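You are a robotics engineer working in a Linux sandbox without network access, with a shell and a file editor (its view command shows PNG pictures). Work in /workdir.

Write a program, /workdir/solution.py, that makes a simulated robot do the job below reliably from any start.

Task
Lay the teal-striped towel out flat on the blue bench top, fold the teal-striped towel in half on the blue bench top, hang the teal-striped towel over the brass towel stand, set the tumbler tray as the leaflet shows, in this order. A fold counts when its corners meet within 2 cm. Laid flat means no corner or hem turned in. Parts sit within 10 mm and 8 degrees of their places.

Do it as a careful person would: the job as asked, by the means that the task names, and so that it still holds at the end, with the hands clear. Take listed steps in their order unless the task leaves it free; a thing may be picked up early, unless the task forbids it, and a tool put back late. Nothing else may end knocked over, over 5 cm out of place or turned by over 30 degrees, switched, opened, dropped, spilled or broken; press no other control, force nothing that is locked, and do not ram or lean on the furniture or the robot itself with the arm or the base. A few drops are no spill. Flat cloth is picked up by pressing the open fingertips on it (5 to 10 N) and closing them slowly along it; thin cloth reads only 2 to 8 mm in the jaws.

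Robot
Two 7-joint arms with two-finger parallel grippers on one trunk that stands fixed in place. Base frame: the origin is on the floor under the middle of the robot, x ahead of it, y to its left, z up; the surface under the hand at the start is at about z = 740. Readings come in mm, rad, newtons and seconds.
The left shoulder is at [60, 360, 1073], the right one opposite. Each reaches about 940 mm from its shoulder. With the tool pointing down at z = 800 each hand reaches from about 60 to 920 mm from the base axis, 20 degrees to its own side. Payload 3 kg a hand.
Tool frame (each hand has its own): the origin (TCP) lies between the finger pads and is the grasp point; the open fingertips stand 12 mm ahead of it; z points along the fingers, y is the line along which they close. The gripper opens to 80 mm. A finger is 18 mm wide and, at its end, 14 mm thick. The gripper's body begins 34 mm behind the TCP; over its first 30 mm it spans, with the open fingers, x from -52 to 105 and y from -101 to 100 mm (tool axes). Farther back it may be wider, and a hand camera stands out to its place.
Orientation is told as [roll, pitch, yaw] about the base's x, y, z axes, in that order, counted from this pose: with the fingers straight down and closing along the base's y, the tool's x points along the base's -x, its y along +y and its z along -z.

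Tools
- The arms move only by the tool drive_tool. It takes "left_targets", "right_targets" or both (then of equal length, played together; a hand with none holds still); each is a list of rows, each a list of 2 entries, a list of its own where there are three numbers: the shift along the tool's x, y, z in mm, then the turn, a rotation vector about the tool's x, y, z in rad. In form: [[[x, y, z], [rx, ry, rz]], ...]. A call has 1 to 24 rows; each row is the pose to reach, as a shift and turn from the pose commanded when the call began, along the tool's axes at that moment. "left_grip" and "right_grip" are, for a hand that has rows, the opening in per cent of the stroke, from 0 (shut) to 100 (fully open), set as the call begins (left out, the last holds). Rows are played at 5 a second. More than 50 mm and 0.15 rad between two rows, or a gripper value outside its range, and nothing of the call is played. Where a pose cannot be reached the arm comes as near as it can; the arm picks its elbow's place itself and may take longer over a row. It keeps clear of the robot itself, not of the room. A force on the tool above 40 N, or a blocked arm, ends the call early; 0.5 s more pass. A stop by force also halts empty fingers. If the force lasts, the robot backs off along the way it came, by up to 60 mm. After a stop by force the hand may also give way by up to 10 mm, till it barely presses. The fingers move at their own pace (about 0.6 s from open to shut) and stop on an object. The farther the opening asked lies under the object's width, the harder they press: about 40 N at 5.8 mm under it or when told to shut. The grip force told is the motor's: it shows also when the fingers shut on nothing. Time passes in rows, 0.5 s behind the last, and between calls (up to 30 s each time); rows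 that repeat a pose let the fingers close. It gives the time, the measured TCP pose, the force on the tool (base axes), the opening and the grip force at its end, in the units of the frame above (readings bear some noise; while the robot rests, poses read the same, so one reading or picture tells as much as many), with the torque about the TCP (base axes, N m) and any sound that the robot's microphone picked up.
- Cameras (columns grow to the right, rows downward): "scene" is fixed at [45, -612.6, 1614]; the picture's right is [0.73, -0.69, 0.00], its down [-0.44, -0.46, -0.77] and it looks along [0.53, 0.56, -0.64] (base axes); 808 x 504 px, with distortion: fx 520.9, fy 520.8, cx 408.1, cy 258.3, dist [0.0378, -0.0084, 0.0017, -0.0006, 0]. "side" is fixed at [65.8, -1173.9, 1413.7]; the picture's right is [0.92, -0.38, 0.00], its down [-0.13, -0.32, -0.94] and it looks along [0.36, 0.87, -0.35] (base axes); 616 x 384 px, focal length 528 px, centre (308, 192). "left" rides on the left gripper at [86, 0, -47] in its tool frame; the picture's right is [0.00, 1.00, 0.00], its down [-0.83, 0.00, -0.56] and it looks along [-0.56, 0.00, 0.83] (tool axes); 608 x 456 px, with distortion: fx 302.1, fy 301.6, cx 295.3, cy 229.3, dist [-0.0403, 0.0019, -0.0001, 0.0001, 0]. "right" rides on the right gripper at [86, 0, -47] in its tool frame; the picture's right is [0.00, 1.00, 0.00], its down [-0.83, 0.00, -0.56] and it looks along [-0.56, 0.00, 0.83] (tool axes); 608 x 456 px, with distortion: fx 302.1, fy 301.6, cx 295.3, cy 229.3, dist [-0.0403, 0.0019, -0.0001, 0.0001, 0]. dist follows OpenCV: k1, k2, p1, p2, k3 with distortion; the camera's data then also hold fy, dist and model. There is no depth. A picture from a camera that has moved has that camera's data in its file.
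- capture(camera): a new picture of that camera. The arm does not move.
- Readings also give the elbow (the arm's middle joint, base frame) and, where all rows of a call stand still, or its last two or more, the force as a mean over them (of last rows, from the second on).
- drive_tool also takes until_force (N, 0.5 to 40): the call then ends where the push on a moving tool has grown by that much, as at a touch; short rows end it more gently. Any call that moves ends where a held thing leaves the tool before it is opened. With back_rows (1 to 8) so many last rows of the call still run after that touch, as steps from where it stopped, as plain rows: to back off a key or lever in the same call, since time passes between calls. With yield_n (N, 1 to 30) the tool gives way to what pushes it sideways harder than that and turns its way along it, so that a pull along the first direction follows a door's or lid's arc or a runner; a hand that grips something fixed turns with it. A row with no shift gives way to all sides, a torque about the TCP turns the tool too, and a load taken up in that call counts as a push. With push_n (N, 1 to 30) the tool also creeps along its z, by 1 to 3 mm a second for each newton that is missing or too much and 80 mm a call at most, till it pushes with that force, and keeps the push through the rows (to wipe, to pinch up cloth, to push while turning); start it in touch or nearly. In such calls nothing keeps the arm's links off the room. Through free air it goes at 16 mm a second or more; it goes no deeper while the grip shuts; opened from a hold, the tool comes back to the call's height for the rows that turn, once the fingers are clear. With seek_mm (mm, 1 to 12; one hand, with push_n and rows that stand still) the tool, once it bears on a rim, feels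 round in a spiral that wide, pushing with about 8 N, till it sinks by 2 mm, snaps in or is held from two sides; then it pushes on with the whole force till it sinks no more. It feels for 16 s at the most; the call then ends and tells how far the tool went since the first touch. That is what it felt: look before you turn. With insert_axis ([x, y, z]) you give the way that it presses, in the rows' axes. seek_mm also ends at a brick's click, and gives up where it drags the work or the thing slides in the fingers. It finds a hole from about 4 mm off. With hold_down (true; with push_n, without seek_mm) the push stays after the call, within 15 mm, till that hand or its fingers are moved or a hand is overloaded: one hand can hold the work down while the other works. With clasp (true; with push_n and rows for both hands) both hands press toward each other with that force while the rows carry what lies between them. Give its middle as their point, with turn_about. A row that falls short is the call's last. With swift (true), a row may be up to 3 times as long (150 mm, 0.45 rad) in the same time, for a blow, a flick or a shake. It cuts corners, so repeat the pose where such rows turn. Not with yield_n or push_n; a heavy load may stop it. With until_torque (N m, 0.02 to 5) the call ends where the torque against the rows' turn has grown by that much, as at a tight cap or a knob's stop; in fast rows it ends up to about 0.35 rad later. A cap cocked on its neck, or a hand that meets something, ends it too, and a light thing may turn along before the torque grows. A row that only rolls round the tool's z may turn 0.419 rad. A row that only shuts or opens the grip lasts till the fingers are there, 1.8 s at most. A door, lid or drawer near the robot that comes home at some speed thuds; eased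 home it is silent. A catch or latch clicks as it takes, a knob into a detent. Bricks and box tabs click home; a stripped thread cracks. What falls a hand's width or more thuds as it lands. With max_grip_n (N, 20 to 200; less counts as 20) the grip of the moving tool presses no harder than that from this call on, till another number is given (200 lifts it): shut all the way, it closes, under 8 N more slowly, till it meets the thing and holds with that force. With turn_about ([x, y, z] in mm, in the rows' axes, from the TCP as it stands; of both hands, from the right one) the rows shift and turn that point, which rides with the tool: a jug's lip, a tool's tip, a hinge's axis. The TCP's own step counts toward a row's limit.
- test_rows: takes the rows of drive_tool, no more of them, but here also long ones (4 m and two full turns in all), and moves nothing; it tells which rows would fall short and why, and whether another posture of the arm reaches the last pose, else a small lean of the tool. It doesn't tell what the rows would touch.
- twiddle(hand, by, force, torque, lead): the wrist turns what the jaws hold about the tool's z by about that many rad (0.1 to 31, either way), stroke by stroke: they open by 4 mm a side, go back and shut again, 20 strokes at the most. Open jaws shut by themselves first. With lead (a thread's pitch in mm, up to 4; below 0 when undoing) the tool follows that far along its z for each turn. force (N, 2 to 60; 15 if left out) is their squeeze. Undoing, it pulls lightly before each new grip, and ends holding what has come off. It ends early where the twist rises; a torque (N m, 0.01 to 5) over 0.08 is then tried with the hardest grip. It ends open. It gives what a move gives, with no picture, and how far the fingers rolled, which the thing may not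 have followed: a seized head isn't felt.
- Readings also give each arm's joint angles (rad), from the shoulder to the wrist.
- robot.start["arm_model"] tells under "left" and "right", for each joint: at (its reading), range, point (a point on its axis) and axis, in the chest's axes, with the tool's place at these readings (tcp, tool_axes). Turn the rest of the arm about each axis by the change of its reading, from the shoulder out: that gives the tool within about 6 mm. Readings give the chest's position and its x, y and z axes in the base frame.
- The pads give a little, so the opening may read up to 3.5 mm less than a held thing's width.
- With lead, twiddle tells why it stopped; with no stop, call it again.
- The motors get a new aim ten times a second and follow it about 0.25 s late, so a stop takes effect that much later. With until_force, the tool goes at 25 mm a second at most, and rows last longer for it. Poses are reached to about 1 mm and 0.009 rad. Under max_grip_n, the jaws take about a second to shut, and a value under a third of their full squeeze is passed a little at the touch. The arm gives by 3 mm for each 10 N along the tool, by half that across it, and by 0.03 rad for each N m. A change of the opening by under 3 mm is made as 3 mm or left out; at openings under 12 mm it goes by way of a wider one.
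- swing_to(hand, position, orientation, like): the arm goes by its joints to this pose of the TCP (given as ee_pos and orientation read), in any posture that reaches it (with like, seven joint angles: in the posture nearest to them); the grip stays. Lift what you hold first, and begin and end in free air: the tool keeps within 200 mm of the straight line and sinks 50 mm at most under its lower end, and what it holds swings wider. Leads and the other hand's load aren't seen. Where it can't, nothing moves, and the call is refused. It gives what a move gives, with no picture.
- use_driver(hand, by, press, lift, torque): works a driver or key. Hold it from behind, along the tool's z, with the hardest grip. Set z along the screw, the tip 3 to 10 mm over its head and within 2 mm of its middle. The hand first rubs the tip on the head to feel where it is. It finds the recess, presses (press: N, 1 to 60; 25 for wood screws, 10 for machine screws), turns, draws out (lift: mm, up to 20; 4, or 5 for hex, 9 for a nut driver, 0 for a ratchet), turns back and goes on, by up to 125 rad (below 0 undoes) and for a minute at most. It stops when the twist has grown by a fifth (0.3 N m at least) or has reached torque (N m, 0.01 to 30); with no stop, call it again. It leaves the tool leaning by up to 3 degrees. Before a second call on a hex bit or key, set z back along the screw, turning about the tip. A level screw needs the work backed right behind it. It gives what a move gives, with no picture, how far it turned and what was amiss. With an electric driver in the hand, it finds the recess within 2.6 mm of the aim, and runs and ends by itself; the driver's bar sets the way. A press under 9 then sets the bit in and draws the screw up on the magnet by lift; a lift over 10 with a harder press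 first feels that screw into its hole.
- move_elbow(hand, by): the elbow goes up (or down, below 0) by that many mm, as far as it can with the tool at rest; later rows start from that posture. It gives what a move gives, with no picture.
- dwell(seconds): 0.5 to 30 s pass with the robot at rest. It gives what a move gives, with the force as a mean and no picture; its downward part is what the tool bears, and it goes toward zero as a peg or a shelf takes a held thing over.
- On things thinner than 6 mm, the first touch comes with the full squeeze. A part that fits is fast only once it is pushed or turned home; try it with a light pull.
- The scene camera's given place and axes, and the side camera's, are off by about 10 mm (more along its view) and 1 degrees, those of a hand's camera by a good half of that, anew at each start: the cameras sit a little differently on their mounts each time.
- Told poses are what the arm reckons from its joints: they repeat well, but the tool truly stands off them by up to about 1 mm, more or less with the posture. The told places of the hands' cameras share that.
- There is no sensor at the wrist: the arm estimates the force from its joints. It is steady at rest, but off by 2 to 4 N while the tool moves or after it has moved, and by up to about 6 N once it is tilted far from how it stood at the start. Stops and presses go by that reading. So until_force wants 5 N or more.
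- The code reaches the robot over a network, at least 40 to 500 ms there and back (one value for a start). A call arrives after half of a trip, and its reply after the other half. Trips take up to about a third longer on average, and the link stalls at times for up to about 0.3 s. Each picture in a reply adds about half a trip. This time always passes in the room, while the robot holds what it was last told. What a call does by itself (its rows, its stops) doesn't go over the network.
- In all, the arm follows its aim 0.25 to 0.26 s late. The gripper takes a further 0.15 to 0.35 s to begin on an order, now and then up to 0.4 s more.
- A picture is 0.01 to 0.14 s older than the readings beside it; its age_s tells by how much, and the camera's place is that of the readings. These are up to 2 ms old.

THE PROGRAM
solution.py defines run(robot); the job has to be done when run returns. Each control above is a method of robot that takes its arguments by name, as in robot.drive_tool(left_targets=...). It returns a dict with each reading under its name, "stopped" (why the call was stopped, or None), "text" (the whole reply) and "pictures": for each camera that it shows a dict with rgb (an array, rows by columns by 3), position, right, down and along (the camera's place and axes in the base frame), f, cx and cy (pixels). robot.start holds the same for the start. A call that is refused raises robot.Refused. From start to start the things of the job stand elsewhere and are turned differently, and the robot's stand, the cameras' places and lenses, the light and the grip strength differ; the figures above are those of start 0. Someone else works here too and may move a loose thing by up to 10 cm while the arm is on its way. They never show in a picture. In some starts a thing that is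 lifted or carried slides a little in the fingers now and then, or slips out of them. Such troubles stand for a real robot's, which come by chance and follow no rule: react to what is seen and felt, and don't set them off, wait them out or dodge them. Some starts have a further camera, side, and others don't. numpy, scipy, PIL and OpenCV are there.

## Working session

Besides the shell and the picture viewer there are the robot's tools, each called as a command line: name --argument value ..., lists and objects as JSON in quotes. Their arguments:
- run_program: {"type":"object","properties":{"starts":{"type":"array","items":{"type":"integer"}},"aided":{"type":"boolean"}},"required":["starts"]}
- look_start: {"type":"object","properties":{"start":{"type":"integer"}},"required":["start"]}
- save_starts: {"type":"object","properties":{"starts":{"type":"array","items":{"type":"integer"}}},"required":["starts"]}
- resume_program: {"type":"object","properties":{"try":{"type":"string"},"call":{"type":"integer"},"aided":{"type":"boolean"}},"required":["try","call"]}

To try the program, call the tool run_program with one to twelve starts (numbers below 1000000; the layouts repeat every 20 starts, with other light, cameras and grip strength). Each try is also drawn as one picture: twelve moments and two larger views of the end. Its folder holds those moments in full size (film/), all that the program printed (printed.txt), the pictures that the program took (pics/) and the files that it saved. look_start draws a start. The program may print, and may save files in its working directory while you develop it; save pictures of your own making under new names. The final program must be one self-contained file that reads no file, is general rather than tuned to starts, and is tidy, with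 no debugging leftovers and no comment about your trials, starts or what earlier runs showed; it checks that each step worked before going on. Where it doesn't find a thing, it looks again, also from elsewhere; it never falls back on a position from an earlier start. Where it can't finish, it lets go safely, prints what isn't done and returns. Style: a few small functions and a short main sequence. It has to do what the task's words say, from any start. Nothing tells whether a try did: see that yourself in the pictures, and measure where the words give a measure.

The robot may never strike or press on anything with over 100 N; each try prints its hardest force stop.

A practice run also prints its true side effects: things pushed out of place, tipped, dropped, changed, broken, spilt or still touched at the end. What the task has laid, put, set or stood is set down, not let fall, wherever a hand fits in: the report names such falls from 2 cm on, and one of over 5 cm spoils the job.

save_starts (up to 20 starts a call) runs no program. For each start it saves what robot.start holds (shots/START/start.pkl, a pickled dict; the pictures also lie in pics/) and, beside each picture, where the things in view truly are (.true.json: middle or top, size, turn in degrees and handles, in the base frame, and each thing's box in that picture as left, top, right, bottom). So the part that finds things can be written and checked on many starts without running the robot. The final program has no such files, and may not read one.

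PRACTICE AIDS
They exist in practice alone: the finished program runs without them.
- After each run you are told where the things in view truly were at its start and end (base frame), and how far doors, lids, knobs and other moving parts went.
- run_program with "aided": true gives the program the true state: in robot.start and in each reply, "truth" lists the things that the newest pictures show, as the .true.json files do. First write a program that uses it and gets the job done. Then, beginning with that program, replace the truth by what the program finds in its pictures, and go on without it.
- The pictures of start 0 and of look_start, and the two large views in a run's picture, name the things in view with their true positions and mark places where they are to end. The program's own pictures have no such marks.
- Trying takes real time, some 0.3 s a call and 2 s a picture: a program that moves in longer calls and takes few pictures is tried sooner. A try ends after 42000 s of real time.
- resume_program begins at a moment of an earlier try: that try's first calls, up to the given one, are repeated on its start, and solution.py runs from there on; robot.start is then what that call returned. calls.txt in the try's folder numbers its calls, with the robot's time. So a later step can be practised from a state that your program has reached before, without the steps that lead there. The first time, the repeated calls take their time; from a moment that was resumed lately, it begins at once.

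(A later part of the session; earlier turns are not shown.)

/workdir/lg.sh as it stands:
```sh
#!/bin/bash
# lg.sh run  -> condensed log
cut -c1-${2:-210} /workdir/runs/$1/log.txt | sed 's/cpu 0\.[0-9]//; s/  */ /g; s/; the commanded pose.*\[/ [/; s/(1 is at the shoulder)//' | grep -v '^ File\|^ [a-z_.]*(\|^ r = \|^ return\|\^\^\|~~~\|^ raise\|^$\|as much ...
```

```bash
cd /workdir && cat src/p6.py src/p7.py src/dev.py src/t_job.py src/t_rec.py f.sh
```

```text
# ------------------------------------------------------------ setting the tray

HOVER = BENCH + 180                        # the hand looks at a thing from this height
MAT_REACH, MAT_LEAN = 72, 43               # from the fingers to a held mat's lower edge; its lean
GLASS_GRIP = 63                            # the grip's distance from a glass's mouth
YAWS = sorted(range(-60, 151, 15), key=lambda yaw: abs(yaw - 30))


def glance(cell, xy, distance, yaw):
    """The right camera's slanted view of a spot, if possible along a yaw."""
    ways = [[viewpoint(xy, distance + extra, other, 25, 10)]
            for extra in (0, 120) for other in sorted(YAWS, key=lambda other: abs(other - yaw))]
    cell.go("right", ways, 80, "look at the bench", enough=25)
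    return cell.look("right")


def find(cell, name, models, span, taken=()):
    """Look for a thing from one side after another, until a look agrees with its noted place or
    with the look before, and note it anew. Gives the number of the model that fits, and the view."""
    spots, earlier = bench_spots(cell), [cell.places[name]] * len(models)
    spots = spots[np.linalg.norm(spots - cell.places[name][:2], axis=1) < span]
    for spot in taken:
        spots = spots[np.linalg.norm(spots - spot, axis=1) > MAT_RADIUS + 10]
    for look, yaw in enumerate(np.roll([30, 105, -45, 75], -cell.setbacks)):
        view = glance(cell, cell.places[name], 180 + span + 30 * look, yaw)
        matches = [search([view], model, spots, range(0, 360, 15))[0] for model in models]
        fits = [fit - apart(place, other) / 50 for (place, fit), other in zip(matches, earlier)]
        if max(fits) > 0.48:
            cell.note(name, matches[np.argmax(fits)].place)
            return np.argmax(fits), view
        earlier = [match.place if match.score > 0.5 else other for match, other in zip(matches, earlier)]
    raise Setback("the %s was not found" % name)


def hover_over(cell, poses, opening, name):
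    """Bring the hand over the first of the poses that it can go down to; gives that and the view."""
    ways = [[shifted(pose, dz=HOVER - pose[2]), pose] for pose in poses]
    return cell.go("right", ways, opening, "take the " + name, [name], 10)[-1], cell.look("right")


def pick_up(cell, name, pose, width, rise=50):
    cell.move({"right": [shifted(pose, dz=40)]})
    if cell.move({"right": [pose]}, step=3, until_force=8):
        cell.move({"right": [shifted(cell.pose("right"), dz=1.5)]})
    cell.grip("right", 0, max_grip_n=30)
    if abs(cell.width("right") - width) > 4:
        raise Setback("the fingers missed the " + name)
    cell.load, cell.taken_at = name, pose
    cell.bodies.pop(name, None)
    cell.move({"right": [shifted(pose, dz=rise)]}, step=20)


def set_down(cell, poses, opening):
    """Carry the load to the first of the poses that has room, and lower it until it touches."""
    name = cell.load
    ways = [[shifted(pose, dz=45), pose] for pose in poses]
    pose = cell.go("right", ways, opening, "set the %s down" % name, ["tray"], 10)[-1]
    cell.move({"right": [shifted(pose, dz=20)]}, step=15)
    if not cell.move({"right": [shifted(pose, dz=-20)]}, step=3, until_force=5):
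        raise Setback("the %s did not touch down" % name)
    cell.note(name, pose[[0, 1, 5]])
    cell.load = None


def open_and_rise(cell, opening, hand="right"):
    cell.grip(hand, opening)
    pose = backed_off(cell.pose(hand), 40)
    cell.move({hand: [pose, shifted(pose, dz=40)]}, step=20)


def ring_spot(cell, side):
    """The middle of the tray's left (1) or right (-1) ring."""
    tray = cell.places["tray"]
    return tray[:2] + side * RING_OFFSET * unit(wrap(tray[2], 90, 180))


def take_racked_mat(cell):
    """Take a mat out of the rack by its faces; tells whether it did, or found the rack moved."""
    height = MAT_CENTRE + MAT_REACH - MAT_RADIUS
    for slot in SLOTS:
        place = np.array([*put([[0, slot, 0]], cell.places["rack"])[0, :2], cell.places["rack"][2]])
        poses = [hand_pose(place, height, wrap(place[2], middle, 180)) for middle in (20, 130)]
        pose, view = hover_over(cell, poses, 24, "rack")
        place, fit = locate([view], rim_model(), pose[[0, 1, 5]], 12, 8)
        if fit > 0.5:
            pick_up(cell, "mat", hand_pose(place, height, place[2]), 5, HOVER - height)
            return True
    with suppress(Setback):
        find(cell, "rack", [rack_model(SLOTS), rack_model(SLOTS[:1])], 150)
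        return False
    cell.note("mat", cell.places["rack"])
    raise Setback("the rack shows no mat")


def lay_mat(cell, spot):
    """Stand the mat's edge in a ring, leaning, and let it sink flat on the opening fingers."""
    edges = [hand_pose(spot + MAT_RADIUS * unit(yaw + 90 * lean), TRAY_FLOOR + 2, yaw, 0, lean * MAT_LEAN)
             for yaw in YAWS for lean in (1, -1)]
    set_down(cell, [backed_off(edge, MAT_REACH) for edge in edges], 76)
    cell.move({"right": [shifted(cell.pose("right"), dz=1.5)]}, 40, hold=3)
    cell.grip("right", 76)
    cell.move({"right": [backed_off(cell.pose("right"), 24)]}, step=6)
    cell.move({"right": [shifted(cell.pose("right"), dz=60)]})


def draw_mat_clear(cell, middle):
    """Slide a mat away from the things round it and from the bench's edge."""
    others = np.r_[cell.obstacles(["mat"])[:, :2], [ring_spot(cell, side) for side in (-1, 0, 1)],
                   lattice([cell.front + 10], range(-800, 600, 20))] - middle
    ways = sorted(map(unit, range(0, 360, 20)), key=lambda way: -np.linalg.norm(others - 50 * way, axis=1).min())
    strokes = [(middle + 24 * way, middle + 84 * way) for way in ways[:6]]
    slide(cell, "right", strokes, 0, force=4, step=3, over=["tray", "mat"])


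def move_fallen_mat(cell, spot, taken):
    """Take a mat that lies flat by its rim, and put it in a ring."""
    models = [mat_model(BENCH + 6), mat_model(MAT_TOP + 2)]
    try:
        find(cell, "mat", models, 250, taken)
    except Setback:
        del cell.bodies["mat"]
        raise
    place, yaws = cell.places["mat"], YAWS
    offset = min(place[:2] - rod(ring_spot(cell, -1), ring_spot(cell, 1), 20), key=np.linalg.norm)
    if np.linalg.norm(offset) < 75:        # it lies on a rim of the tray, and is taken where it crosses that
        yaws = sorted(YAWS, key=lambda yaw: abs(wrap(yaw - bearing(offset), 0, 180)))
        yaws = yaws if np.linalg.norm(offset) < 47 else yaws[:4]
        del cell.bodies["tray"]
    try:
        pose, view = hover_over(cell, [hand_pose(place, BENCH + 12, yaw) for yaw in yaws], 80, "mat")
    except OutOfReach:
        return draw_mat_clear(cell, place[:2])
    pose[:2] = max((locate([view], model, place, 15) for model in models), key=lambda match: match.score).place[:2]
    pick_up(cell, "mat", pose, 2 * MAT_RADIUS - 3)
    set_down(cell, [hand_pose(spot, MAT_TOP + 9, yaw) for yaw in YAWS], 80)
    open_and_rise(cell, 80)


def mat_step(cell, side, filled):
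    """Tells whether a ring has its mat; if not, does the next thing toward that."""
    view = find(cell, "tray", [tray_model()], 120)[1]
    spot = ring_spot(cell, side)
    place, fit = locate([view], mat_model(MAT_TOP), np.array([*spot, 0]), 24)
    off = apart(spot, place) if fit > 0.45 else np.inf
    if off < (4.5 if cell.touch_ups < 3 else 7):
        cell.bodies.pop("mat", None)
        return True
    if fit > 0.45:
        cell.note("mat", place)
    if off < 12:
        cell.touch_ups += 1
        slide(cell, "right", [(place[:2], spot)], 0, force=5, step=2, over=["tray", "mat"])
    elif "mat" in cell.bodies:
        move_fallen_mat(cell, spot, [ring_spot(cell, other) for other in filled])
    elif take_racked_mat(cell):
        lay_mat(cell, spot)
    return False


def stand_up(cell, colour):
    """Pick up a glass that lies on its side and stand it mouth down on a free spot. If the hand
    has no room to lean as that takes, only lay the glass there."""
    def grip_pose(from_mouth, turn, pitch):
        spot = put([[GLASS_HEIGHT / 2 - from_mouth, 0, BENCH + glass_radius(from_mouth)]], cell.places[colour])[0]
        return hand_pose(spot, spot[2], wrap(cell.places[colour][2] + turn, MID_YAW["right"]), pitch)

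    upright = {52: -42, -24: 70}           # the hand's pitch with the glass lying, and with it standing
    others = itertools.product((42, 63, 22, 75, 12), (180, 0), (0, 15, -15, 30, 45, 58))
    poses = [grip_pose(*grip) for grip in [(GLASS_GRIP, 180, 52), (GLASS_GRIP, 0, -24), *others]]
    pose = hover_over(cell, poses, 80, colour)[0]
    z, pitch = pose[[2, 4]]
    pick_up(cell, colour, pose, 2 * (z - BENCH), 150 if pitch in upright else 60)
    if pitch in upright:
        z, pitch = BENCH + GLASS_GRIP, upright[pitch]
    free = lattice(cell.front + np.array([220, 140]), cell.places["tray"][1] + np.array([260, 340, 180]), YAWS[::2])
    set_down(cell, [hand_pose(place, z, place[2], pitch) for place in free], 80)
    open_and_rise(cell, 80)


def glass_step(cell, colour, side):
    """Tells whether a glass stands on its mat; if not, does the next thing toward that."""
    find(cell, "tray", [tray_model()], 120)
    models = [lying_model(colour), standing_model(colour, BENCH), standing_model(colour, MAT_TOP)]
    if find(cell, colour, models, 160)[0] == 0:
        return stand_up(cell, colour)
    spot = ring_spot(cell, side)
    floor = MAT_TOP if apart(cell.places[colour], spot) < 45 else BENCH
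    pitch = np.interp(apart(spot, SHOULDER["right"]), [215, 275], [30, 15])
    poses = [hand_pose(cell.places[colour], floor + GLASS_GRIP, yaw, pitch) for yaw in YAWS]
    pose, view = hover_over(cell, poses, 80, colour)
    place, fit = locate([view], standing_model(colour, floor), pose[[0, 1, 5]], 15, 16)
    if fit < 0.55:
        raise Setback("the %s glass has been moved" % colour)
    if apart(place, spot) < 6:
        cell.note(colour, place)
        return True
    pick_up(cell, colour, hand_pose(place, pose[2], pose[5], pitch), 50)
    set_down(cell, [hand_pose(spot, MAT_TOP + GLASS_GRIP, yaw, pitch) for yaw in YAWS], 72)
    return open_and_rise(cell, 72)


# -------------------------------------------------------------------- the job

def put_back(cell):
    """After a setback: set down what the right hand still holds, if possible where it stood,
    or note where it fell."""
    if cell.width("right") > 2:
        with suppress(Setback):
            return set_down(cell, [cell.taken_at], 72)
    pose = cell.pose("right")
    cell.note(cell.load, pose[[0, 1, 5]])
    cell.load = None
    if cell.width("right") > 2:
        cell.move({"right": [shifted(pose, dz=BENCH - pose[2])]}, step=5, until_force=6)


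def let_go(cell):
    cell.state.update(cell.robot.dwell(seconds=2))  # fingers that have lost their hold shut meanwhile
    with suppress(Setback):
        put_back(cell) if cell.load else lay_down(cell)
    for hand in HANDS:
        if cell.pose(hand)[2] < HOVER - 40 or hand in cell.pinching:
            with suppress(Setback):
                open_and_rise(cell, min(cell.width(hand) + 22, 80), hand)
    cell.pinching.clear()


def persist(cell, step, *args, tries=10, setbacks=5):
    """Repeat a step until it tells that its work is done."""
    reason, most = "it kept coming out wrong", cell.setbacks + setbacks
    for _ in range(tries):
        try:
            if step(cell, *args):
                return
        except Setback as setback:
            FAILED(cell, setback)
            reason, cell.setbacks = setback, cell.setbacks + 1
            let_go(cell)
            if cell.setbacks >= most:
                break
    raise Setback(reason)


def towel_steps(cell):
    """If a later step spoils the towel's shape, all three begin anew."""
    cell.lower_corners = None
    persist(cell, flat_step, tries=20)
    CHECKPOINT(cell, "flat")
    persist(cell, fold_step, setbacks=3)
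    CHECKPOINT(cell, "fold")
    persist(cell, hang_step, tries=3)
    CHECKPOINT(cell, "hang")
    return True


def set_tray(cell):
    """A mat in each ring, the green glass on the left one and the brown glass on the right."""
    for side, filled in ((-1, []), (1, [-1])):
        cell.touch_ups = 0
        persist(cell, mat_step, side, filled, tries=14, setbacks=7)
    cell.bodies["rack"] = put(rack_shape(()), cell.places["rack"])
    with suppress(Setback):                # the brown glass may have to make room first
        persist(cell, glass_step, "green", 1)
    persist(cell, glass_step, "brown", -1)
    persist(cell, glass_step, "green", 1)


def run(robot):
    cell = Cell(robot)
    to_do = ["lay the towel flat, fold it and hang it", "set the tumbler tray"]
    try:
        persist(cell, survey)
        CHECKPOINT(cell, "survey")
        persist(cell, towel_steps, tries=5, setbacks=40)
        to_do.pop(0)
        cell.park("left")
        set_tray(cell)
        to_do.pop(0)
        if not hangs(cell):
            to_do.append("hang the towel")
            raise Setback("it has slid off the rail")
        print("The job is done.")
    except Setback as reason:
        let_go(cell)
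        print("Not done: %s (%s)." % ("; ".join(to_do), reason))


# ---- dev
import time, pickle, traceback
np.set_printoptions(precision=0, suppress=True, linewidth=200)
LOG = open('log.txt', 'w')
def say(cell, *a):
    print('[%5.1f]' % cell.state['time_s'], *a, file=LOG, flush=True)
def tell(cell, *a):
    say(cell, *a); print('[%5.1f]' % cell.state['time_s'], *a)
DEBUG = say
def truth(cell, rep):
    for t in rep.get('truth') or []:
        if 'own_corners' in t: say(cell, 'TRUTH', t['own_corners'], t['lies_open'], t['top_z'])
def snap(cell, *cams):
    for c in cams:
        if c == 'side' and 'side' not in cell.cams: c = 'scene'
        truth(cell, cell.robot.capture(camera=c))
def traced(name, before=(), after=(), show=True):
    f = globals()[name]
    def g(cell, *a, **k):
        snap(cell, *before); t = time.process_time()
        r = f(cell, *a, **k)
        if show: say(cell, name, *[x for x in a if isinstance(x, str)], '' if r is None or isinstance(r, (View, dict)) else r, 'L', cell.pose('left'), cell.width('left'), 'R', cell.pose('right'), cell.width('right'), 'cpu %.1f' % (time.process_time() - t))
        snap(cell, *[a[0] if c == 'hand' else c for c in after])
        return r
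    globals()[name] = g
_locate = locate
def locate(views, model, guess, span, turn=0):
    m = _locate(views, model, guess, span, turn); print('    locate', model.material, np.array(guess), span, '->', np.array2string(m.place, precision=1), '%.2f' % m.score, file=LOG, flush=True); return m
def dump(cell, tag, **extra):
    pickle.dump(dict(mounts=cell.mounts, tints=cell.tints, places=cell.places, bodies=cell.bodies, front=cell.front, towel=cell.towel, shapes=cell.shapes, **extra), open(tag + '.pkl', 'wb'))
    say(cell, 'CHECKPOINT', tag)
class Spy:
    def __init__(self, robot): self._r = robot; self.start = robot.start; self.Refused = robot.Refused
    def __getattr__(self, n):
        f = getattr(self._r, n)
        def g(**k):
            r = f(**k)
            if n == 'test_rows' and 'short' in r['text']: print('    no reach:', r['text'][:260].replace('\n', ' '), file=LOG, flush=True)
            if n == 'drive_tool' and (r['stopped'] or 'sound' in r['text'].lower() or 'heard' in r['text'].lower()): print('    [%.1f] stop/sound:' % r['time_s'], r['stopped'], [l for l in r['text'].split('\n') if 'sound' in l.lower() or 'heard' in l.lower()], file=LOG, flush=True)
            if n in ('drive_tool', 'move_elbow', 'swing_to'):
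                for h in HANDS:
                    e, t = np.array(r[h + '_elbow']) - SHOULDER[h], np.array(r[h + '_ee_pos']) - SHOULDER[h]
                    off = e[:2] @ unit(bearing(t) + 90)
                    if POSTURE[0] or abs(off) > 130 and (h + '_targets' in k or k.get('hand') == h): print('    [%.1f] posture' % r['time_s'], n[:4], h, np.array(r[h + '_ee_pos']), np.degrees(r[h + '_orientation']), 'off %.0f' % off, np.round(r[h + '_joint angles'], 1).tolist(), file=LOG, flush=True)
            if r.get('time_s', 0) > LIMIT[0]: raise RuntimeError('dev time limit')
            return r
        return g
POSTURE, LIMIT = [0], [1500]
def make_cell(robot):
    cell = Cell(Spy(robot)); cell.cams = list(robot.start.get('pictures', {}))
    return cell
def failed(cell, e):
    tb = [f.name for f in traceback.extract_tb(e.__traceback__) if f.name != 'g']
    tell(cell, 'SETBACK', str(e)[:120], '>'.join(tb[1:])); say(cell, traceback.format_exc()); snap(cell, 'side', 'left', 'right')
_search = search
def search(views, model, spots, yaws=(0,), count=1):
    m = _search(views, model, spots, yaws, count)
    if len(yaws) == 24: print('    search', model.material, '->', np.array2string(m[0].place, precision=1), '%.2f' % m[0].score, file=LOG, flush=True)
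    return m
def restore(robot, f):
    cell = make_cell(robot); d = pickle.load(open(f, 'rb')) if isinstance(f, str) else f
    for k in 'mounts tints places bodies front shapes towel'.split():
        if k in d: setattr(cell, k, d[k])
    cell.shapes['tray'] = tray_shape(); cell.note('tray', cell.places['tray']); cell.shapes.setdefault('mat', ring(MAT_RADIUS, BENCH + 6)); cell.cams = ['side']
    return cell, d
FAILED = failed
def CHECKPOINT(cell, tag):
    dump(cell, tag); snap(cell, 'side')
_init = Cell.__init__
def _spy_init(self, robot):
    _init(self, robot if isinstance(robot, Spy) else Spy(robot)); self.cams = list(robot.start.get('pictures', {}))
Cell.__init__ = _spy_init
_run = run
def run(robot):
    try: _run(robot)
    except Exception as e:
        print(traceback.format_exc(), file=LOG, flush=True); print('CRASH', repr(e)[:150], [(f.name, f.lineno) for f in traceback.extract_tb(e.__traceback__)][-4:])
def look_hem(cell):
    S = cell.places['stand']
    ways = [[shifted(viewpoint(S[:2], d, yaw, tilt), dz=120)] for tilt in (70, 60, 50) for d in (290, 260) for yaw in (-90, -70, -55)]
    try: cell.go('left', ways, 0, 'x', enough=30)
    except Setback as e: return say(cell, 'no hem look', e)
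    v = cell.look('left')
    up, across = np.meshgrid(np.arange(240, 30, -.5), np.arange(190, -190, -.5), indexing='ij')
    P = put(np.column_stack([across.ravel(), 0 * up.ravel() + 15, BENCH + up.ravel()]), S).reshape(*up.shape, 3)
    cv2.imwrite('hem.png', np.nan_to_num(v.read(v.rgb.astype('f4'), P)).astype('u1')[..., ::-1])
    say(cell, 'hem look', cell.pose('left')); cell.park('left')
for n in 'plan_flat pinch slide trail spread put_down lay_down untuck smooth take_any_end take_near_edge hem_shift plan_fold pick_up set_down lay_mat stand_up'.split(): traced(n)
_set_tray = set_tray
def set_tray(cell):
    tell(cell, 'towel done', cell.lifts, cell.setbacks); _set_tray(cell); tell(cell, 'tray done', cell.setbacks)
for n in 'plan_flat pinch slide trail spread put_down lay_down untuck smooth take_any_end take_near_edge hem_shift plan_fold'.split(): traced(n)
def _run(robot):
    cell = Cell(robot); LIMIT[0] = 700
    persist(cell, survey); CHECKPOINT(cell, 'survey')
    cell.lifts = ['corners']
    try: persist(cell, flat_step, tries=20); tell(cell, 'FLAT', cell.lifts); CHECKPOINT(cell, 'flat')
    except Exception as e: print(repr(e), cell.lifts)
#!/bin/bash
# f.sh run [width] -> log without tracebacks
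/workdir/lg.sh $1 260 | cut -c1-${2:-170} | grep -v 'Traceback\|^ [a-z]* *[a-z]*[ =(].*[^0-9.]$\|run_path\|^ usable\|^ [a-z_, ]* = \|^ lambda\|^ push_n'
```

```bash
cd /workdir && cp -r src src_ctx13 && ./make.sh src/dev.py src/t_job.py
```

```text
1799 solution.py
```

run_program --starts '[1100,1101,1103,1105,1108,1109,1111,1112,1114,1116,1117,1119]'

```text
start 1100: the program ran to its end; ended at 444 s after 284 calls; force stops 0; side effects: none; picture: runs/105_start1100/film.png
truly, at the start (base frame, mm): 
truly, at the end (base frame, mm): teal-striped towel middle [509.0, 411.0, 913.0], its own corners [[655.0, 433.0, 864.0], [366.0, 426.0, 861.0], [365.0, 423.0, 847.0], [657.0, 427.0, 853.0]], 14% lying open; blue bench top top [615.0, 20.0, 740.0], turned -90.0 degrees; tumbler tray middle [405.0, -219.0, 744.0], turned -82.0 degrees; round mat middle [413.0, -264.0, 749.0], turned -54.0 degrees; tooth glass middle [400.0, -173.0, 795.0], turned -113.0 degrees; round mat middle [400.0, -173.0, 749.0], turned 117.0 degrees; tooth glass middle [413.0, -264.0, 795.0], turned -64.0 degrees
[297.8] towel done ['corners'] 0
[437.9] tray done 0
The job is done.

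start 1101: the program ran to its end; ended at 348 s after 268 calls; force stops 0; side effects: none; picture: runs/105_start1101/film.png
truly, at the start (base frame, mm): 
truly, at the end (base frame, mm): teal-striped towel middle [600.0, 411.0, 913.0], its own corners [[747.0, 432.0, 859.0], [455.0, 427.0, 867.0], [453.0, 424.0, 852.0], [746.0, 424.0, 850.0]], 13% lying open; blue bench top top [715.0, 20.0, 740.0], turned -90.0 degrees; tumbler tray middle [479.0, -163.0, 744.0], turned 85.0 degrees; round mat middle [477.0, -212.0, 749.0], turned 112.0 degrees; tooth glass middle [485.0, -114.0, 795.0], turned -85.0 degrees; round mat middle [485.0, -117.0, 749.0], turned 114.0 degrees; tooth glass middle [476.0, -207.0, 795.0], turned -68.0 degrees
[229.7] towel done ['corners'] 0
[342.6] tray done 0
The job is done.

start 1103: the program ran to its end; ended at 1012 s after 530 calls; force stops 0; side effects: none; picture: runs/105_start1103/film.png
truly, at the start (base frame, mm): teal-striped towel middle [614.0, 87.0, 760.0], its own corners [[484.0, 23.0, 743.0], [598.0, 62.0, 743.0], [721.0, 75.0, 762.0], [536.0, 245.0, 744.0]], 33% lying open; blue bench top top [815.0, 20.0, 740.0], turned -90.0 degrees; tumbler tray middle [548.0, -314.0, 744.0], turned 85.0 degrees; round mat middle [838.0, -199.0, 784.0], turned -18.0 degrees; tooth glass middle [678.0, -289.0, 783.0], turned -87.0 degrees; round mat middle [824.0, -241.0, 784.0], turned -18.0 degrees; tooth glass middle [719.0, -385.0, 783.0], turned -122.0 degrees
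truly, at the end (base frame, mm): teal-striped towel middle [696.0, 410.0, 912.0], its own corners [[548.0, 430.0, 874.0], [837.0, 440.0, 865.0], [849.0, 413.0, 857.0], [558.0, 408.0, 838.0]], 13% lying open; blue bench top top [815.0, 20.0, 740.0], turned -90.0 degrees; tumbler tray middle [548.0, -314.0, 744.0], turned 85.0 degrees; round mat middle [547.0, -361.0, 749.0], turned 118.0 degrees; tooth glass middle [554.0, -265.0, 795.0], turned -82.0 degrees; round mat middle [553.0, -269.0, 749.0], turned 114.0 degrees; tooth glass middle [544.0, -361.0, 795.0], turned -122.0 degrees
[257.6] SETBACK an arm did not reach its pose hang_step>carry>move
[288.1] SETBACK the towel is not where it was seen hang_step>upper_corners>hem_corners>relocate
[299.6] SETBACK the towel is not where it was seen hang_step>upper_corners>hem_corners>relocate
[305.4] SETBACK the towel is not where it was seen towel_steps>persist
[357.2] SETBACK the towel's end does not show flat_step>lay_anew>take_diagonal>take_lowest_corner
[782.0] towel done ['corners', 'diagonal', 'diagonal', 'edge'] 5
[889.7] SETBACK stopped in row 3 (right hand): the held thing left the tool; the commanded pose is now the measured one glass_step>pick_up>move
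[1003.9] tray done 6
The job is done.

start 1105: the program ran to its end; ended at 487 s after 283 calls; force stops 0; side effects: none; picture: runs/105_start1105/film.png
truly, at the start (base frame, mm): 
truly, at the end (base frame, mm): teal-striped towel middle [461.0, 261.0, 913.0], its own corners [[609.0, 282.0, 861.0], [316.0, 277.0, 863.0], [313.0, 273.0, 851.0], [604.0, 276.0, 848.0]], 14% lying open; blue bench top top [565.0, -130.0, 740.0], turned -90.0 degrees; tumbler tray middle [319.0, -377.0, 744.0], turned -95.0 degrees; round mat middle [315.0, -425.0, 749.0], turned 131.0 degrees; tooth glass middle [326.0, -328.0, 795.0], turned -65.0 degrees; round mat middle [324.0, -330.0, 749.0], turned 100.0 degrees; tooth glass middle [317.0, -424.0, 795.0], turned -175.0 degrees; coaster rack middle [450.0, -352.0, 757.0], turned -59.0 degrees
[279.0] towel done ['corners'] 0
[475.6] tray done 0
The job is done.

start 1108: the program ran to its end; ended at 491 s after 271 calls; force stops 0; side effects: none; picture: runs/105_start1108/film.png
truly, at the start (base frame, mm): 
truly, at the end (base frame, mm): teal-striped towel middle [463.0, 361.0, 913.0], its own corners [[606.0, 382.0, 859.0], [316.0, 377.0, 861.0], [321.0, 375.0, 848.0], [611.0, 379.0, 850.0]], 13% lying open; blue bench top top [565.0, -30.0, 740.0], turned -90.0 degrees; tumbler tray middle [333.0, -440.0, 744.0], turned -107.0 degrees; round mat middle [319.0, -485.0, 749.0], turned 117.0 degrees; tooth glass middle [348.0, -395.0, 795.0], turned -78.0 degrees; round mat middle [346.0, -397.0, 749.0], turned 100.0 degrees; tooth glass middle [321.0, -484.0, 795.0], turned -102.0 degrees; coaster rack middle [528.0, -285.0, 757.0], turned -121.0 degrees
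[276.0] towel done ['corners'] 0
[483.4] tray done 0
The job is done.

start 1109: the program ran to its end; ended at 795 s after 443 calls; force stops 0; side effects: none; picture: runs/105_start1109/film.png
truly, at the start (base frame, mm): 
truly, at the end (base frame, mm): teal-striped towel middle [460.0, 460.0, 913.0], its own corners [[316.0, 483.0, 864.0], [607.0, 487.0, 867.0], [610.0, 474.0, 855.0], [318.0, 476.0, 851.0]], 13% lying open; blue bench top top [565.0, 70.0, 740.0], turned -90.0 degrees; tumbler tray middle [301.0, -295.0, 744.0], turned -96.0 degrees; round mat middle [295.0, -343.0, 749.0], turned 114.0 degrees; tooth glass middle [309.0, -248.0, 795.0], turned -70.0 degrees; round mat middle [306.0, -246.0, 749.0], turned -57.0 degrees; tooth glass middle [298.0, -343.0, 795.0], turned -74.0 degrees
[584.0] towel done ['corners', 'edge', 'edge'] 0
[783.0] tray done 0
The job is done.

start 1111: the program ran to its end; ended at 435 s after 284 calls; force stops 7, the hardest at 54 N; side effects: none; picture: runs/105_start1111/film.png
truly, at the start (base frame, mm): 
truly, at the end (base frame, mm): teal-striped towel middle [469.0, 461.0, 912.0], its own corners [[609.0, 481.0, 853.0], [323.0, 477.0, 865.0], [323.0, 471.0, 841.0], [617.0, 475.0, 843.0]], 13% lying open; blue bench top top [565.0, 70.0, 740.0], turned -90.0 degrees; tumbler tray middle [305.0, -231.0, 744.0], turned 88.0 degrees; round mat middle [305.0, -280.0, 749.0], turned 116.0 degrees; tooth glass middle [307.0, -184.0, 795.0], turned -86.0 degrees; round mat middle [307.0, -187.0, 749.0], turned 115.0 degrees; tooth glass middle [305.0, -279.0, 795.0], turned -180.0 degrees
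[234.2] towel done ['corners'] 0
[276.0] SETBACK stopped in row 2 (right hand): the force on the tool passed its limit at 40 N (the readings are from after the stop); th mat_step>slide>touch_down>press>move
[295.7] SETBACK stopped in row 2 (right hand): the force on the tool passed its limit at 47 N (the readings are from after the stop); th mat_step>slide>touch_down>press>move
[429.6] tray done 2
The job is done.

start 1112: the program ran to its end; ended at 357 s after 277 calls; force stops 0; side effects: none; picture: runs/105_start1112/film.png
truly, at the start (base frame, mm): 
truly, at the end (base frame, mm): teal-striped towel middle [566.0, 461.0, 913.0], its own corners [[703.0, 480.0, 855.0], [417.0, 475.0, 874.0], [417.0, 470.0, 856.0], [709.0, 473.0, 846.0]], 13% lying open; blue bench top top [665.0, 70.0, 740.0], turned -90.0 degrees; tumbler tray middle [406.0, -258.0, 744.0], turned -95.0 degrees; round mat middle [401.0, -305.0, 749.0], turned 115.0 degrees; tooth glass middle [413.0, -210.0, 795.0], turned -118.0 degrees; round mat middle [412.0, -210.0, 749.0], turned 118.0 degrees; tooth glass middle [401.0, -302.0, 795.0], turned -124.0 degrees
[223.3] towel done ['corners'] 0
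[352.0] tray done 0
The job is done.

start 1114: the program ran to its end; ended at 363 s after 246 calls; force stops 0; side effects: none; picture: runs/105_start1114/film.png
truly, at the start (base frame, mm): 
truly, at the end (base frame, mm): teal-striped towel middle [609.0, 411.0, 913.0], its own corners [[756.0, 431.0, 863.0], [467.0, 428.0, 864.0], [461.0, 425.0, 851.0], [755.0, 425.0, 852.0]], 13% lying open; blue bench top top [715.0, 20.0, 740.0], turned -90.0 degrees; tumbler tray middle [455.0, -320.0, 744.0], turned 103.0 degrees; round mat middle [464.0, -368.0, 749.0], turned 115.0 degrees; tooth glass middle [447.0, -274.0, 795.0], turned -80.0 degrees; round mat middle [445.0, -276.0, 749.0], turned 115.0 degrees; tooth glass middle [465.0, -364.0, 795.0], turned -83.0 degrees
[224.1] towel done ['corners'] 0
[357.5] tray done 0
The job is done.

start 1116: the program ran to its end; ended at 518 s after 290 calls; force stops 0; side effects: none; picture: runs/105_start1116/film.png
truly, at the start (base frame, mm): 
truly, at the end (base frame, mm): teal-striped towel middle [513.0, 411.0, 913.0], its own corners [[657.0, 433.0, 860.0], [365.0, 426.0, 869.0], [365.0, 422.0, 852.0], [657.0, 427.0, 850.0]], 13% lying open; blue bench top top [615.0, 20.0, 740.0], turned -90.0 degrees; tumbler tray middle [382.0, -366.0, 744.0], turned -107.0 degrees; round mat middle [369.0, -412.0, 749.0], turned 117.0 degrees; tooth glass middle [399.0, -319.0, 795.0], turned -60.0 degrees; round mat middle [395.0, -321.0, 749.0], turned 116.0 degrees; tooth glass middle [370.0, -409.0, 795.0], turned -98.0 degrees
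[ 95.5] SETBACK stopped in row 21 (right hand): the held thing left the tool; the commanded pose is now the measured one flat_step>lay_anew>spread>carry>move
[310.3] towel done ['corners'] 1
[505.1] tray done 1
The job is done.

start 1117: the program ran to its end; ended at 438 s after 270 calls; force stops 0; side effects: none; picture: runs/105_start1117/film.png
truly, at the start (base frame, mm): 
truly, at the end (base frame, mm): teal-striped towel middle [563.0, 461.0, 913.0], its own corners [[706.0, 481.0, 856.0], [421.0, 477.0, 858.0], [423.0, 473.0, 835.0], [715.0, 474.0, 851.0]], 14% lying open; blue bench top top [665.0, 70.0, 740.0], turned -90.0 degrees; tumbler tray middle [428.0, -151.0, 744.0], turned -110.0 degrees; round mat middle [411.0, -193.0, 749.0], turned -56.0 degrees; tooth glass middle [447.0, -107.0, 795.0], turned -65.0 degrees; round mat middle [443.0, -106.0, 749.0], turned -54.0 degrees; tooth glass middle [416.0, -194.0, 795.0], turned -92.0 degrees
[240.3] towel done ['corners'] 0
[326.3] SETBACK stopped in row 1 (right hand): the held thing left the tool; the commanded pose is now the measured one glass_step>set_down>go>move
[430.8] tray done 1
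The job is done.

start 1119: the program ran to its end; ended at 1033 s after 651 calls; force stops 0; side effects: none; picture: runs/105_start1119/film.png
truly, at the start (base frame, mm): 
truly, at the end (base frame, mm): teal-striped towel middle [457.0, 310.0, 913.0], its own corners [[605.0, 336.0, 862.0], [315.0, 329.0, 864.0], [305.0, 327.0, 858.0], [595.0, 314.0, 849.0]], 13% lying open; blue bench top top [565.0, -80.0, 740.0], turned -90.0 degrees; tumbler tray middle [343.0, -443.0, 744.0], turned -85.0 degrees; round mat middle [349.0, -491.0, 749.0], turned 114.0 degrees; tooth glass middle [341.0, -395.0, 795.0], turned -98.0 degrees; round mat middle [339.0, -396.0, 749.0], turned 100.0 degrees; tooth glass middle [348.0, -487.0, 795.0], turned -162.0 degrees; coaster rack middle [485.0, -308.0, 757.0], turned -91.0 degrees
[255.4] SETBACK a corner of the hem stays turned in fold_step>check_fold>fold_over>lay_lower_half
[281.7] SETBACK the towel's hem was not found fold_step>find_hem
[287.6] SETBACK the towel's hem was not found fold_step>find_hem
[291.2] SETBACK the towel's hem was not found towel_steps>persist
[573.6] SETBACK stopped in row 3 (right hand): the held thing left the tool; the commanded pose is now the measured one flat_step>lay_anew>spread>carry>move
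[761.3] towel done ['corners', 'diagonal', 'edge', 'edge', 'edge'] 5
[884.5] SETBACK stopped in row 3 (right hand): the held thing left the tool; the commanded pose is now the measured one glass_step>pick_up>move
[1023.2] tray done 6
The job is done.
```

```bash
cd /workdir && ./f.sh 105_start1103 220 | grep -v "locate" | sed -n 1,140p | grep -n "" | sed -n 20,110p
```

```text
20:[133.7] slide left L [616. 14. 851. -0. 1. -65.] 70.0 R [ 420. -450. 1120. -0. 0. 32.] 79.6 
21:[139.1] hem_shift L [ 588. -36. 1087. 0. 9. 0.] 0.0 R [ 420. -450. 1120. -0. 0. 33.] 79.6 
22:[149.1] touch 4.3 [0. 0.]
23:[152.7] pinch left L [504. -89. 756. -0. -1. 1.] 4.4 R [ 420. -450. 1120. -0. 0. 33.] 79.6 
24:[167.0] touch 3.3 [-0. 10.]
25:[174.9] pinch right L [509. -66. 794. -17. -0. 0.] 4.4 R [ 741. -101. 756. -1. 10. 176.] 6.0 
26:[174.9] plan_fold [496. 115. 0.] L [509. -66. 794. -17. -0. 0.] 4.4 R [ 741. -101. 756. -1. 10. 176.] 6.0 
27:[190.3] lower [496. 115. 0.] [499. 125. -1.] [3. 3.] 253.0
28:[208.0] fold error [-6. 6. -7. -0.] [499. 125. -1.]
29:[208.0] CHECKPOINT fold
30:[224.8] touch 8.0 [ 0. -0.]
31:[229.5] pinch left L [673. 247. 759. 0. -0. -95.] 10.0 R [ 420. -450. 1120. 0. 0. 32.] 79.6 
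32:[240.3] touch 8.2 [-0. -0.]
33:[245.8] pinch right L [673. 247. 760. 0. -0. -95.] 9.2 R [664. -12. 759. 0. 0. 93.] 12.4 
34: no reach: left hand would fall short: row 6, 7 (row 6: the arm would meet the other arm; short by 67.0 mm and 0.0 rad; another posture of the arm reaches the last pose) right hand would fall short: row 4, 5, 6, 7 (row 4
35: no reach: left hand would fall short: row 6, 7 (row 6: the arm would meet the other arm; short by 67.0 mm and 0.0 rad; another posture of the arm reaches the last pose) right hand would fall short: row 4, 5, 6, 7 (row 4
36: no reach: left hand would fall short: row 6, 7 (row 6: the arm would meet the other arm; short by 67.0 mm and 0.0 rad; another posture of the arm reaches the last pose) right hand would fall short: row 4, 5, 6, 7 (row 4
37:[257.6] SETBACK an arm did not reach its pose hang_step>carry>move
38:[294.0] lay_down L [ 706. 100. 1087. 0. 16. 0.] 0.0 R [ 420. -449. 1120. 0. 0. 32.] 79.6 
39:[305.4] lay_down L [ 609. 100. 1116. -0. 2. 0.] 0.0 R [ 420. -451. 1120. 0. -0. 32.] 79.6 
40:[305.4] SETBACK the towel is not where it was seen towel_steps>persist
41:[310.4] lay_down L [ 609. 100. 1116. -0. 2. 0.] 0.0 R [ 420. -451. 1120. 0. -0. 32.] 79.6 
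42:[314.9] flat [0.47, 0.77, 0.3, 0.42] [321. 416. 416. 348.] [651. 187. 585. 15. 584. 109. 566. 19.]
43:[314.9] plan_flat diagonal [636. 80. 0.] L [ 600. 100. 1137. 0. 16. 0.] 0.0 R [ 420. -451. 1120. 0. -0. 32.] 79.6 
44:[331.7] touch 3.6 [-0. -0.]
45:[335.9] pinch right L [ 419. 450. 1120. 0. 0. -32.] 80.0 R [575. 24. 756. -0. -0. 65.] 7.2 
46:[335.9] take_any_end right L [ 419. 450. 1120. 0. 0. -32.] 80.0 R [575. 24. 756. -0. -0. 65.] 7.2 
47:[354.1] trail right L [ 420. 450. 1120. 0. 0. -32.] 80.0 R [596. -59. 839. 0. -0. 90.] 5.2 
48:[357.2] SETBACK the towel's end does not show flat_step>lay_anew>take_diagonal>take_lowest_corner
49:[370.4] put_down L [583. 252. 953. 0. 10. -75.] 0.0 R [574. -59. 815. -0. -1. 90.] 44.0 
50:[370.4] lay_down L [583. 252. 953. 0. 10. -75.] 0.0 R [574. -59. 815. -0. -1. 90.] 44.0 
51:[381.8] flat [0.47, 0.53, 0.51, 0.53] [383. 363. 363. 383.] [699. 10. 561. -48. 705. -16. 621. -90.]
52:[381.8] plan_flat diagonal [636. 80. 0.] L [ 504. 99. 1126. 0. 2. 0.] 0.0 R [ 420. -451. 1118. 0. 0. 32.] 80.0 
53:[399.5] touch 4.8 [ 1. -0.]
54:[404.8] pinch right L [ 422. 450. 1120. -0. 0. -33.] 79.6 R [552. -34. 758. 1. -0. -15.] 6.4 
55:[404.8] take_any_end right L [ 422. 450. 1120. -0. 0. -33.] 79.6 R [552. -34. 758. 1. -0. -15.] 6.4 
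56:[424.9] trail right L [ 420. 450. 1120. -0. 0. -33.] 79.6 R [596. -60. 840. -0. -0. 90.] 4.4 
57:[439.2] touch 3.6 [0. 0.]
58:[443.8] pinch left L [ 607. 172. 756. 0. 0. -144.] 4.4 R [596. -60. 840. -0. -0. 90.] 4.4 
59:[450.6] put_down L [ 607. 172. 756. 0. 0. -144.] 4.4 R [573. -60. 807. 0. -0. 90.] 44.4 
60:[471.7] trail left L [596. 261. 840. 0. -0. -90.] 4.0 R [ 421. -450. 1121. -0. 0. 33.] 80.0 
61: [480.2] posture driv right [645. -10. 855.] [-0. 0. 84.] off -135 [-0.2, 0.9, 0.9, 1.6, -0.8, 1.0, -0.5]
62: [482.6] posture driv right [644. -10. 794.] [ 0. 0. 98.] off -139 [-0.1, 1.0, 0.8, 1.6, -0.9, 0.9, -0.7]
63: [486.6] posture driv right [645. -10. 759.] [ 0. -0. 98.] off -140 [-0.1, 1.1, 0.8, 1.6, -0.9, 0.9, -0.7]
64:[486.6] touch 6.5 [ 0. -0.]
65: [488.0] posture driv right [645. -10. 758.] [ 0. -0. 98.] off -140 [-0.1, 1.1, 0.8, 1.6, -0.9, 0.9, -0.7]
66: [490.6] posture driv right [644. -10. 758.] [-0. -0. 98.] off -139 [-0.1, 1.1, 0.8, 1.6, -0.9, 0.9, -0.7]
67:[490.6] pinch right L [596. 261. 840. 0. -0. -90.] 4.0 R [644. -10. 758. -0. -0. 98.] 3.2 
68: [507.2] posture driv right [ 533. -139. 772.] [ 0. -0. 90.] off -164 [-0.5, 0.8, 0.8, 2.2, -1.0, 0.6, -0.5]
69:[507.2] spread L [532. 301. 773. -0. 21. -90.] 4.0 R [ 533. -139. 772. 0. -0. 90.] 2.8 
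70: [509.2] posture driv right [ 511. -139. 772.] [-0. -0. 90.] off -163 [-0.5, 0.7, 0.8, 2.3, -1.0, 0.6, -0.4]
71: [511.1] posture driv right [ 511. -139. 807.] [ 0. -0. 90.] off -162 [-0.6, 0.7, 0.9, 2.3, -0.9, 0.6, -0.5]
72: [515.1] posture driv right [ 418. -450. 1119.] [-0. -0. 32.] off -213 [-2.4, 0.9, 2.3, 2.5, -0.6, 1.4, -0.2]
73:[526.5] flat [0.75, 0.45, 0.85, 0.88] [ 93. 227. 227. 202.] [540. 318. 696. -65. 749. 212. 748. -44.]
74:[526.5] plan_flat edge [646. 90. 0.] L [ 542. 80. 1126. 0. 2. 0.] 0.0 R [ 418. -450. 1119. -0. -0. 32.] 80.0 
75:[537.9] touch 4.9 [-0. 20.]
76:[542.0] pinch left L [542. 297. 760. 0. 20. -34.] 7.6 R [ 418. -450. 1119. -0. -0. 32.] 80.0 
77:[553.0] touch 4.0 [ 0. -0.]
78:[556.6] pinch right L [542. 297. 760. 0. 20. -34.] 7.6 R [744. -40. 756. -0. -0. 112.] 9.6 
79:[571.4] spread L [544. 298. 773. 0. 20. -90.] 4.0 R [ 544. -119. 771. -0. 0. 90.] 3.6 
80:[587.6] flat [0.86, 0.85, 0.85, 0.89] [11. 12. 12. 5.] [ 487. 304. 523. -124. 739. 325. 777. -115.]
81:[587.6] blunt [2. 9. 3. 5.]
82:[597.4] touch 4.1 [0. 0.]
83:[601.7] slide right L [ 555. 89. 1126. -0. 2. 0.] 0.0 R [ 514. -142. 853. 0. 0. 65.] 0.0 
84:[601.7] smooth right L [ 555. 89. 1126. -0. 2. 0.] 0.0 R [ 514. -142. 853. 0. 0. 65.] 0.0 
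85:[607.1] flat [0.88, 0.92, 0.85, 0.88] [4. 2. 4. 2.] [ 487. 303. 514. -137. 741. 320. 769. -120.]
86:[607.1] blunt [0. 3. 3. 6.]
87:[607.1] CHECKPOINT flat
88:[613.2] hem_shift [-21. 20.] L [ 565. -68. 1079. 1. 2. -0.] 0.0 R [ 420. -450. 1120. -0. 0. 33.] 79.6 
89:[623.1] touch 4.7 [ 0. -0.]
90:[627.6] slide left L [612. 4. 852. -0. 0. -65.] 69.6 R [ 420. -450. 1120. -0. 0. 33.] 79.6 
91:[633.2] hem_shift L [ 544. -48. 1080. 0. 2. 0.] 0.0 R [ 420. -450. 1120. -0. 0. 33.] 79.6 
92:[643.2] touch 4.2 [0. 0.]
93:[646.7] pinch left L [ 503. -106. 756. -0. -0. 6.] 4.4 R [ 420. -450. 1120. -0. 0. 33.] 79.6 
94:[663.4] touch 3.6 [ 0. 10.]
95:[667.0] pinch right L [508. -83. 794. -18. -0. 5.] 4.0 R [ 740. -116. 758. -0. 10. 179.] 4.4 
96:[667.0] plan_fold [496. 115. 0.] L [508. -83. 794. -18. -0. 5.] 4.0 R [ 740. -116. 758. -0. 10. 179.] 4.4 
97:[682.6] lower [496. 115. 0.] [485. 142. -2.] [5. 4.] 255.0
98:[699.3] fold error [ 2. 0. 7. -4.] [485. 142. -2.]
99:[699.3] CHECKPOINT fold
100:[715.9] touch 7.9 [-0. 0.]
101:[719.9] pinch left L [659. 264. 759. 0. -0. -93.] 12.4 R [ 420. -450. 1120. -0. 0. 32.] 80.0 
102:[732.4] touch 7.9 [-0. 0.]
103:[736.3] pinch right L [659. 263. 760. 0. -0. -93.] 12.4 R [658. 3. 759. -0. -0. 94.] 12.8 
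104:[748.8] carried 8.4 8.0 [ 561. 252. 1185. 75. 0. -20.]
105:[777.8] hangs 1.00
106:[777.8] CHECKPOINT hang
107:[782.0] towel done ['corners', 'diagonal', 'diagonal', 'edge'] 5
108: search tray or mat -> [ 548.4 -315.6 84.3] 0.87
109:[803.0] pick_up mat L [ 420. 450. 1120. -0. -0. -33.] 79.6 R [ 833. -196. 920. -0. 0. -17.] 5.2 
110: [808.0] posture driv right [ 549. -371. 845.] [43. -0. 30.] off -135 [-0.9, 0.6, 0.7, 2.1, 0.2, 1.1, -0.9]
```

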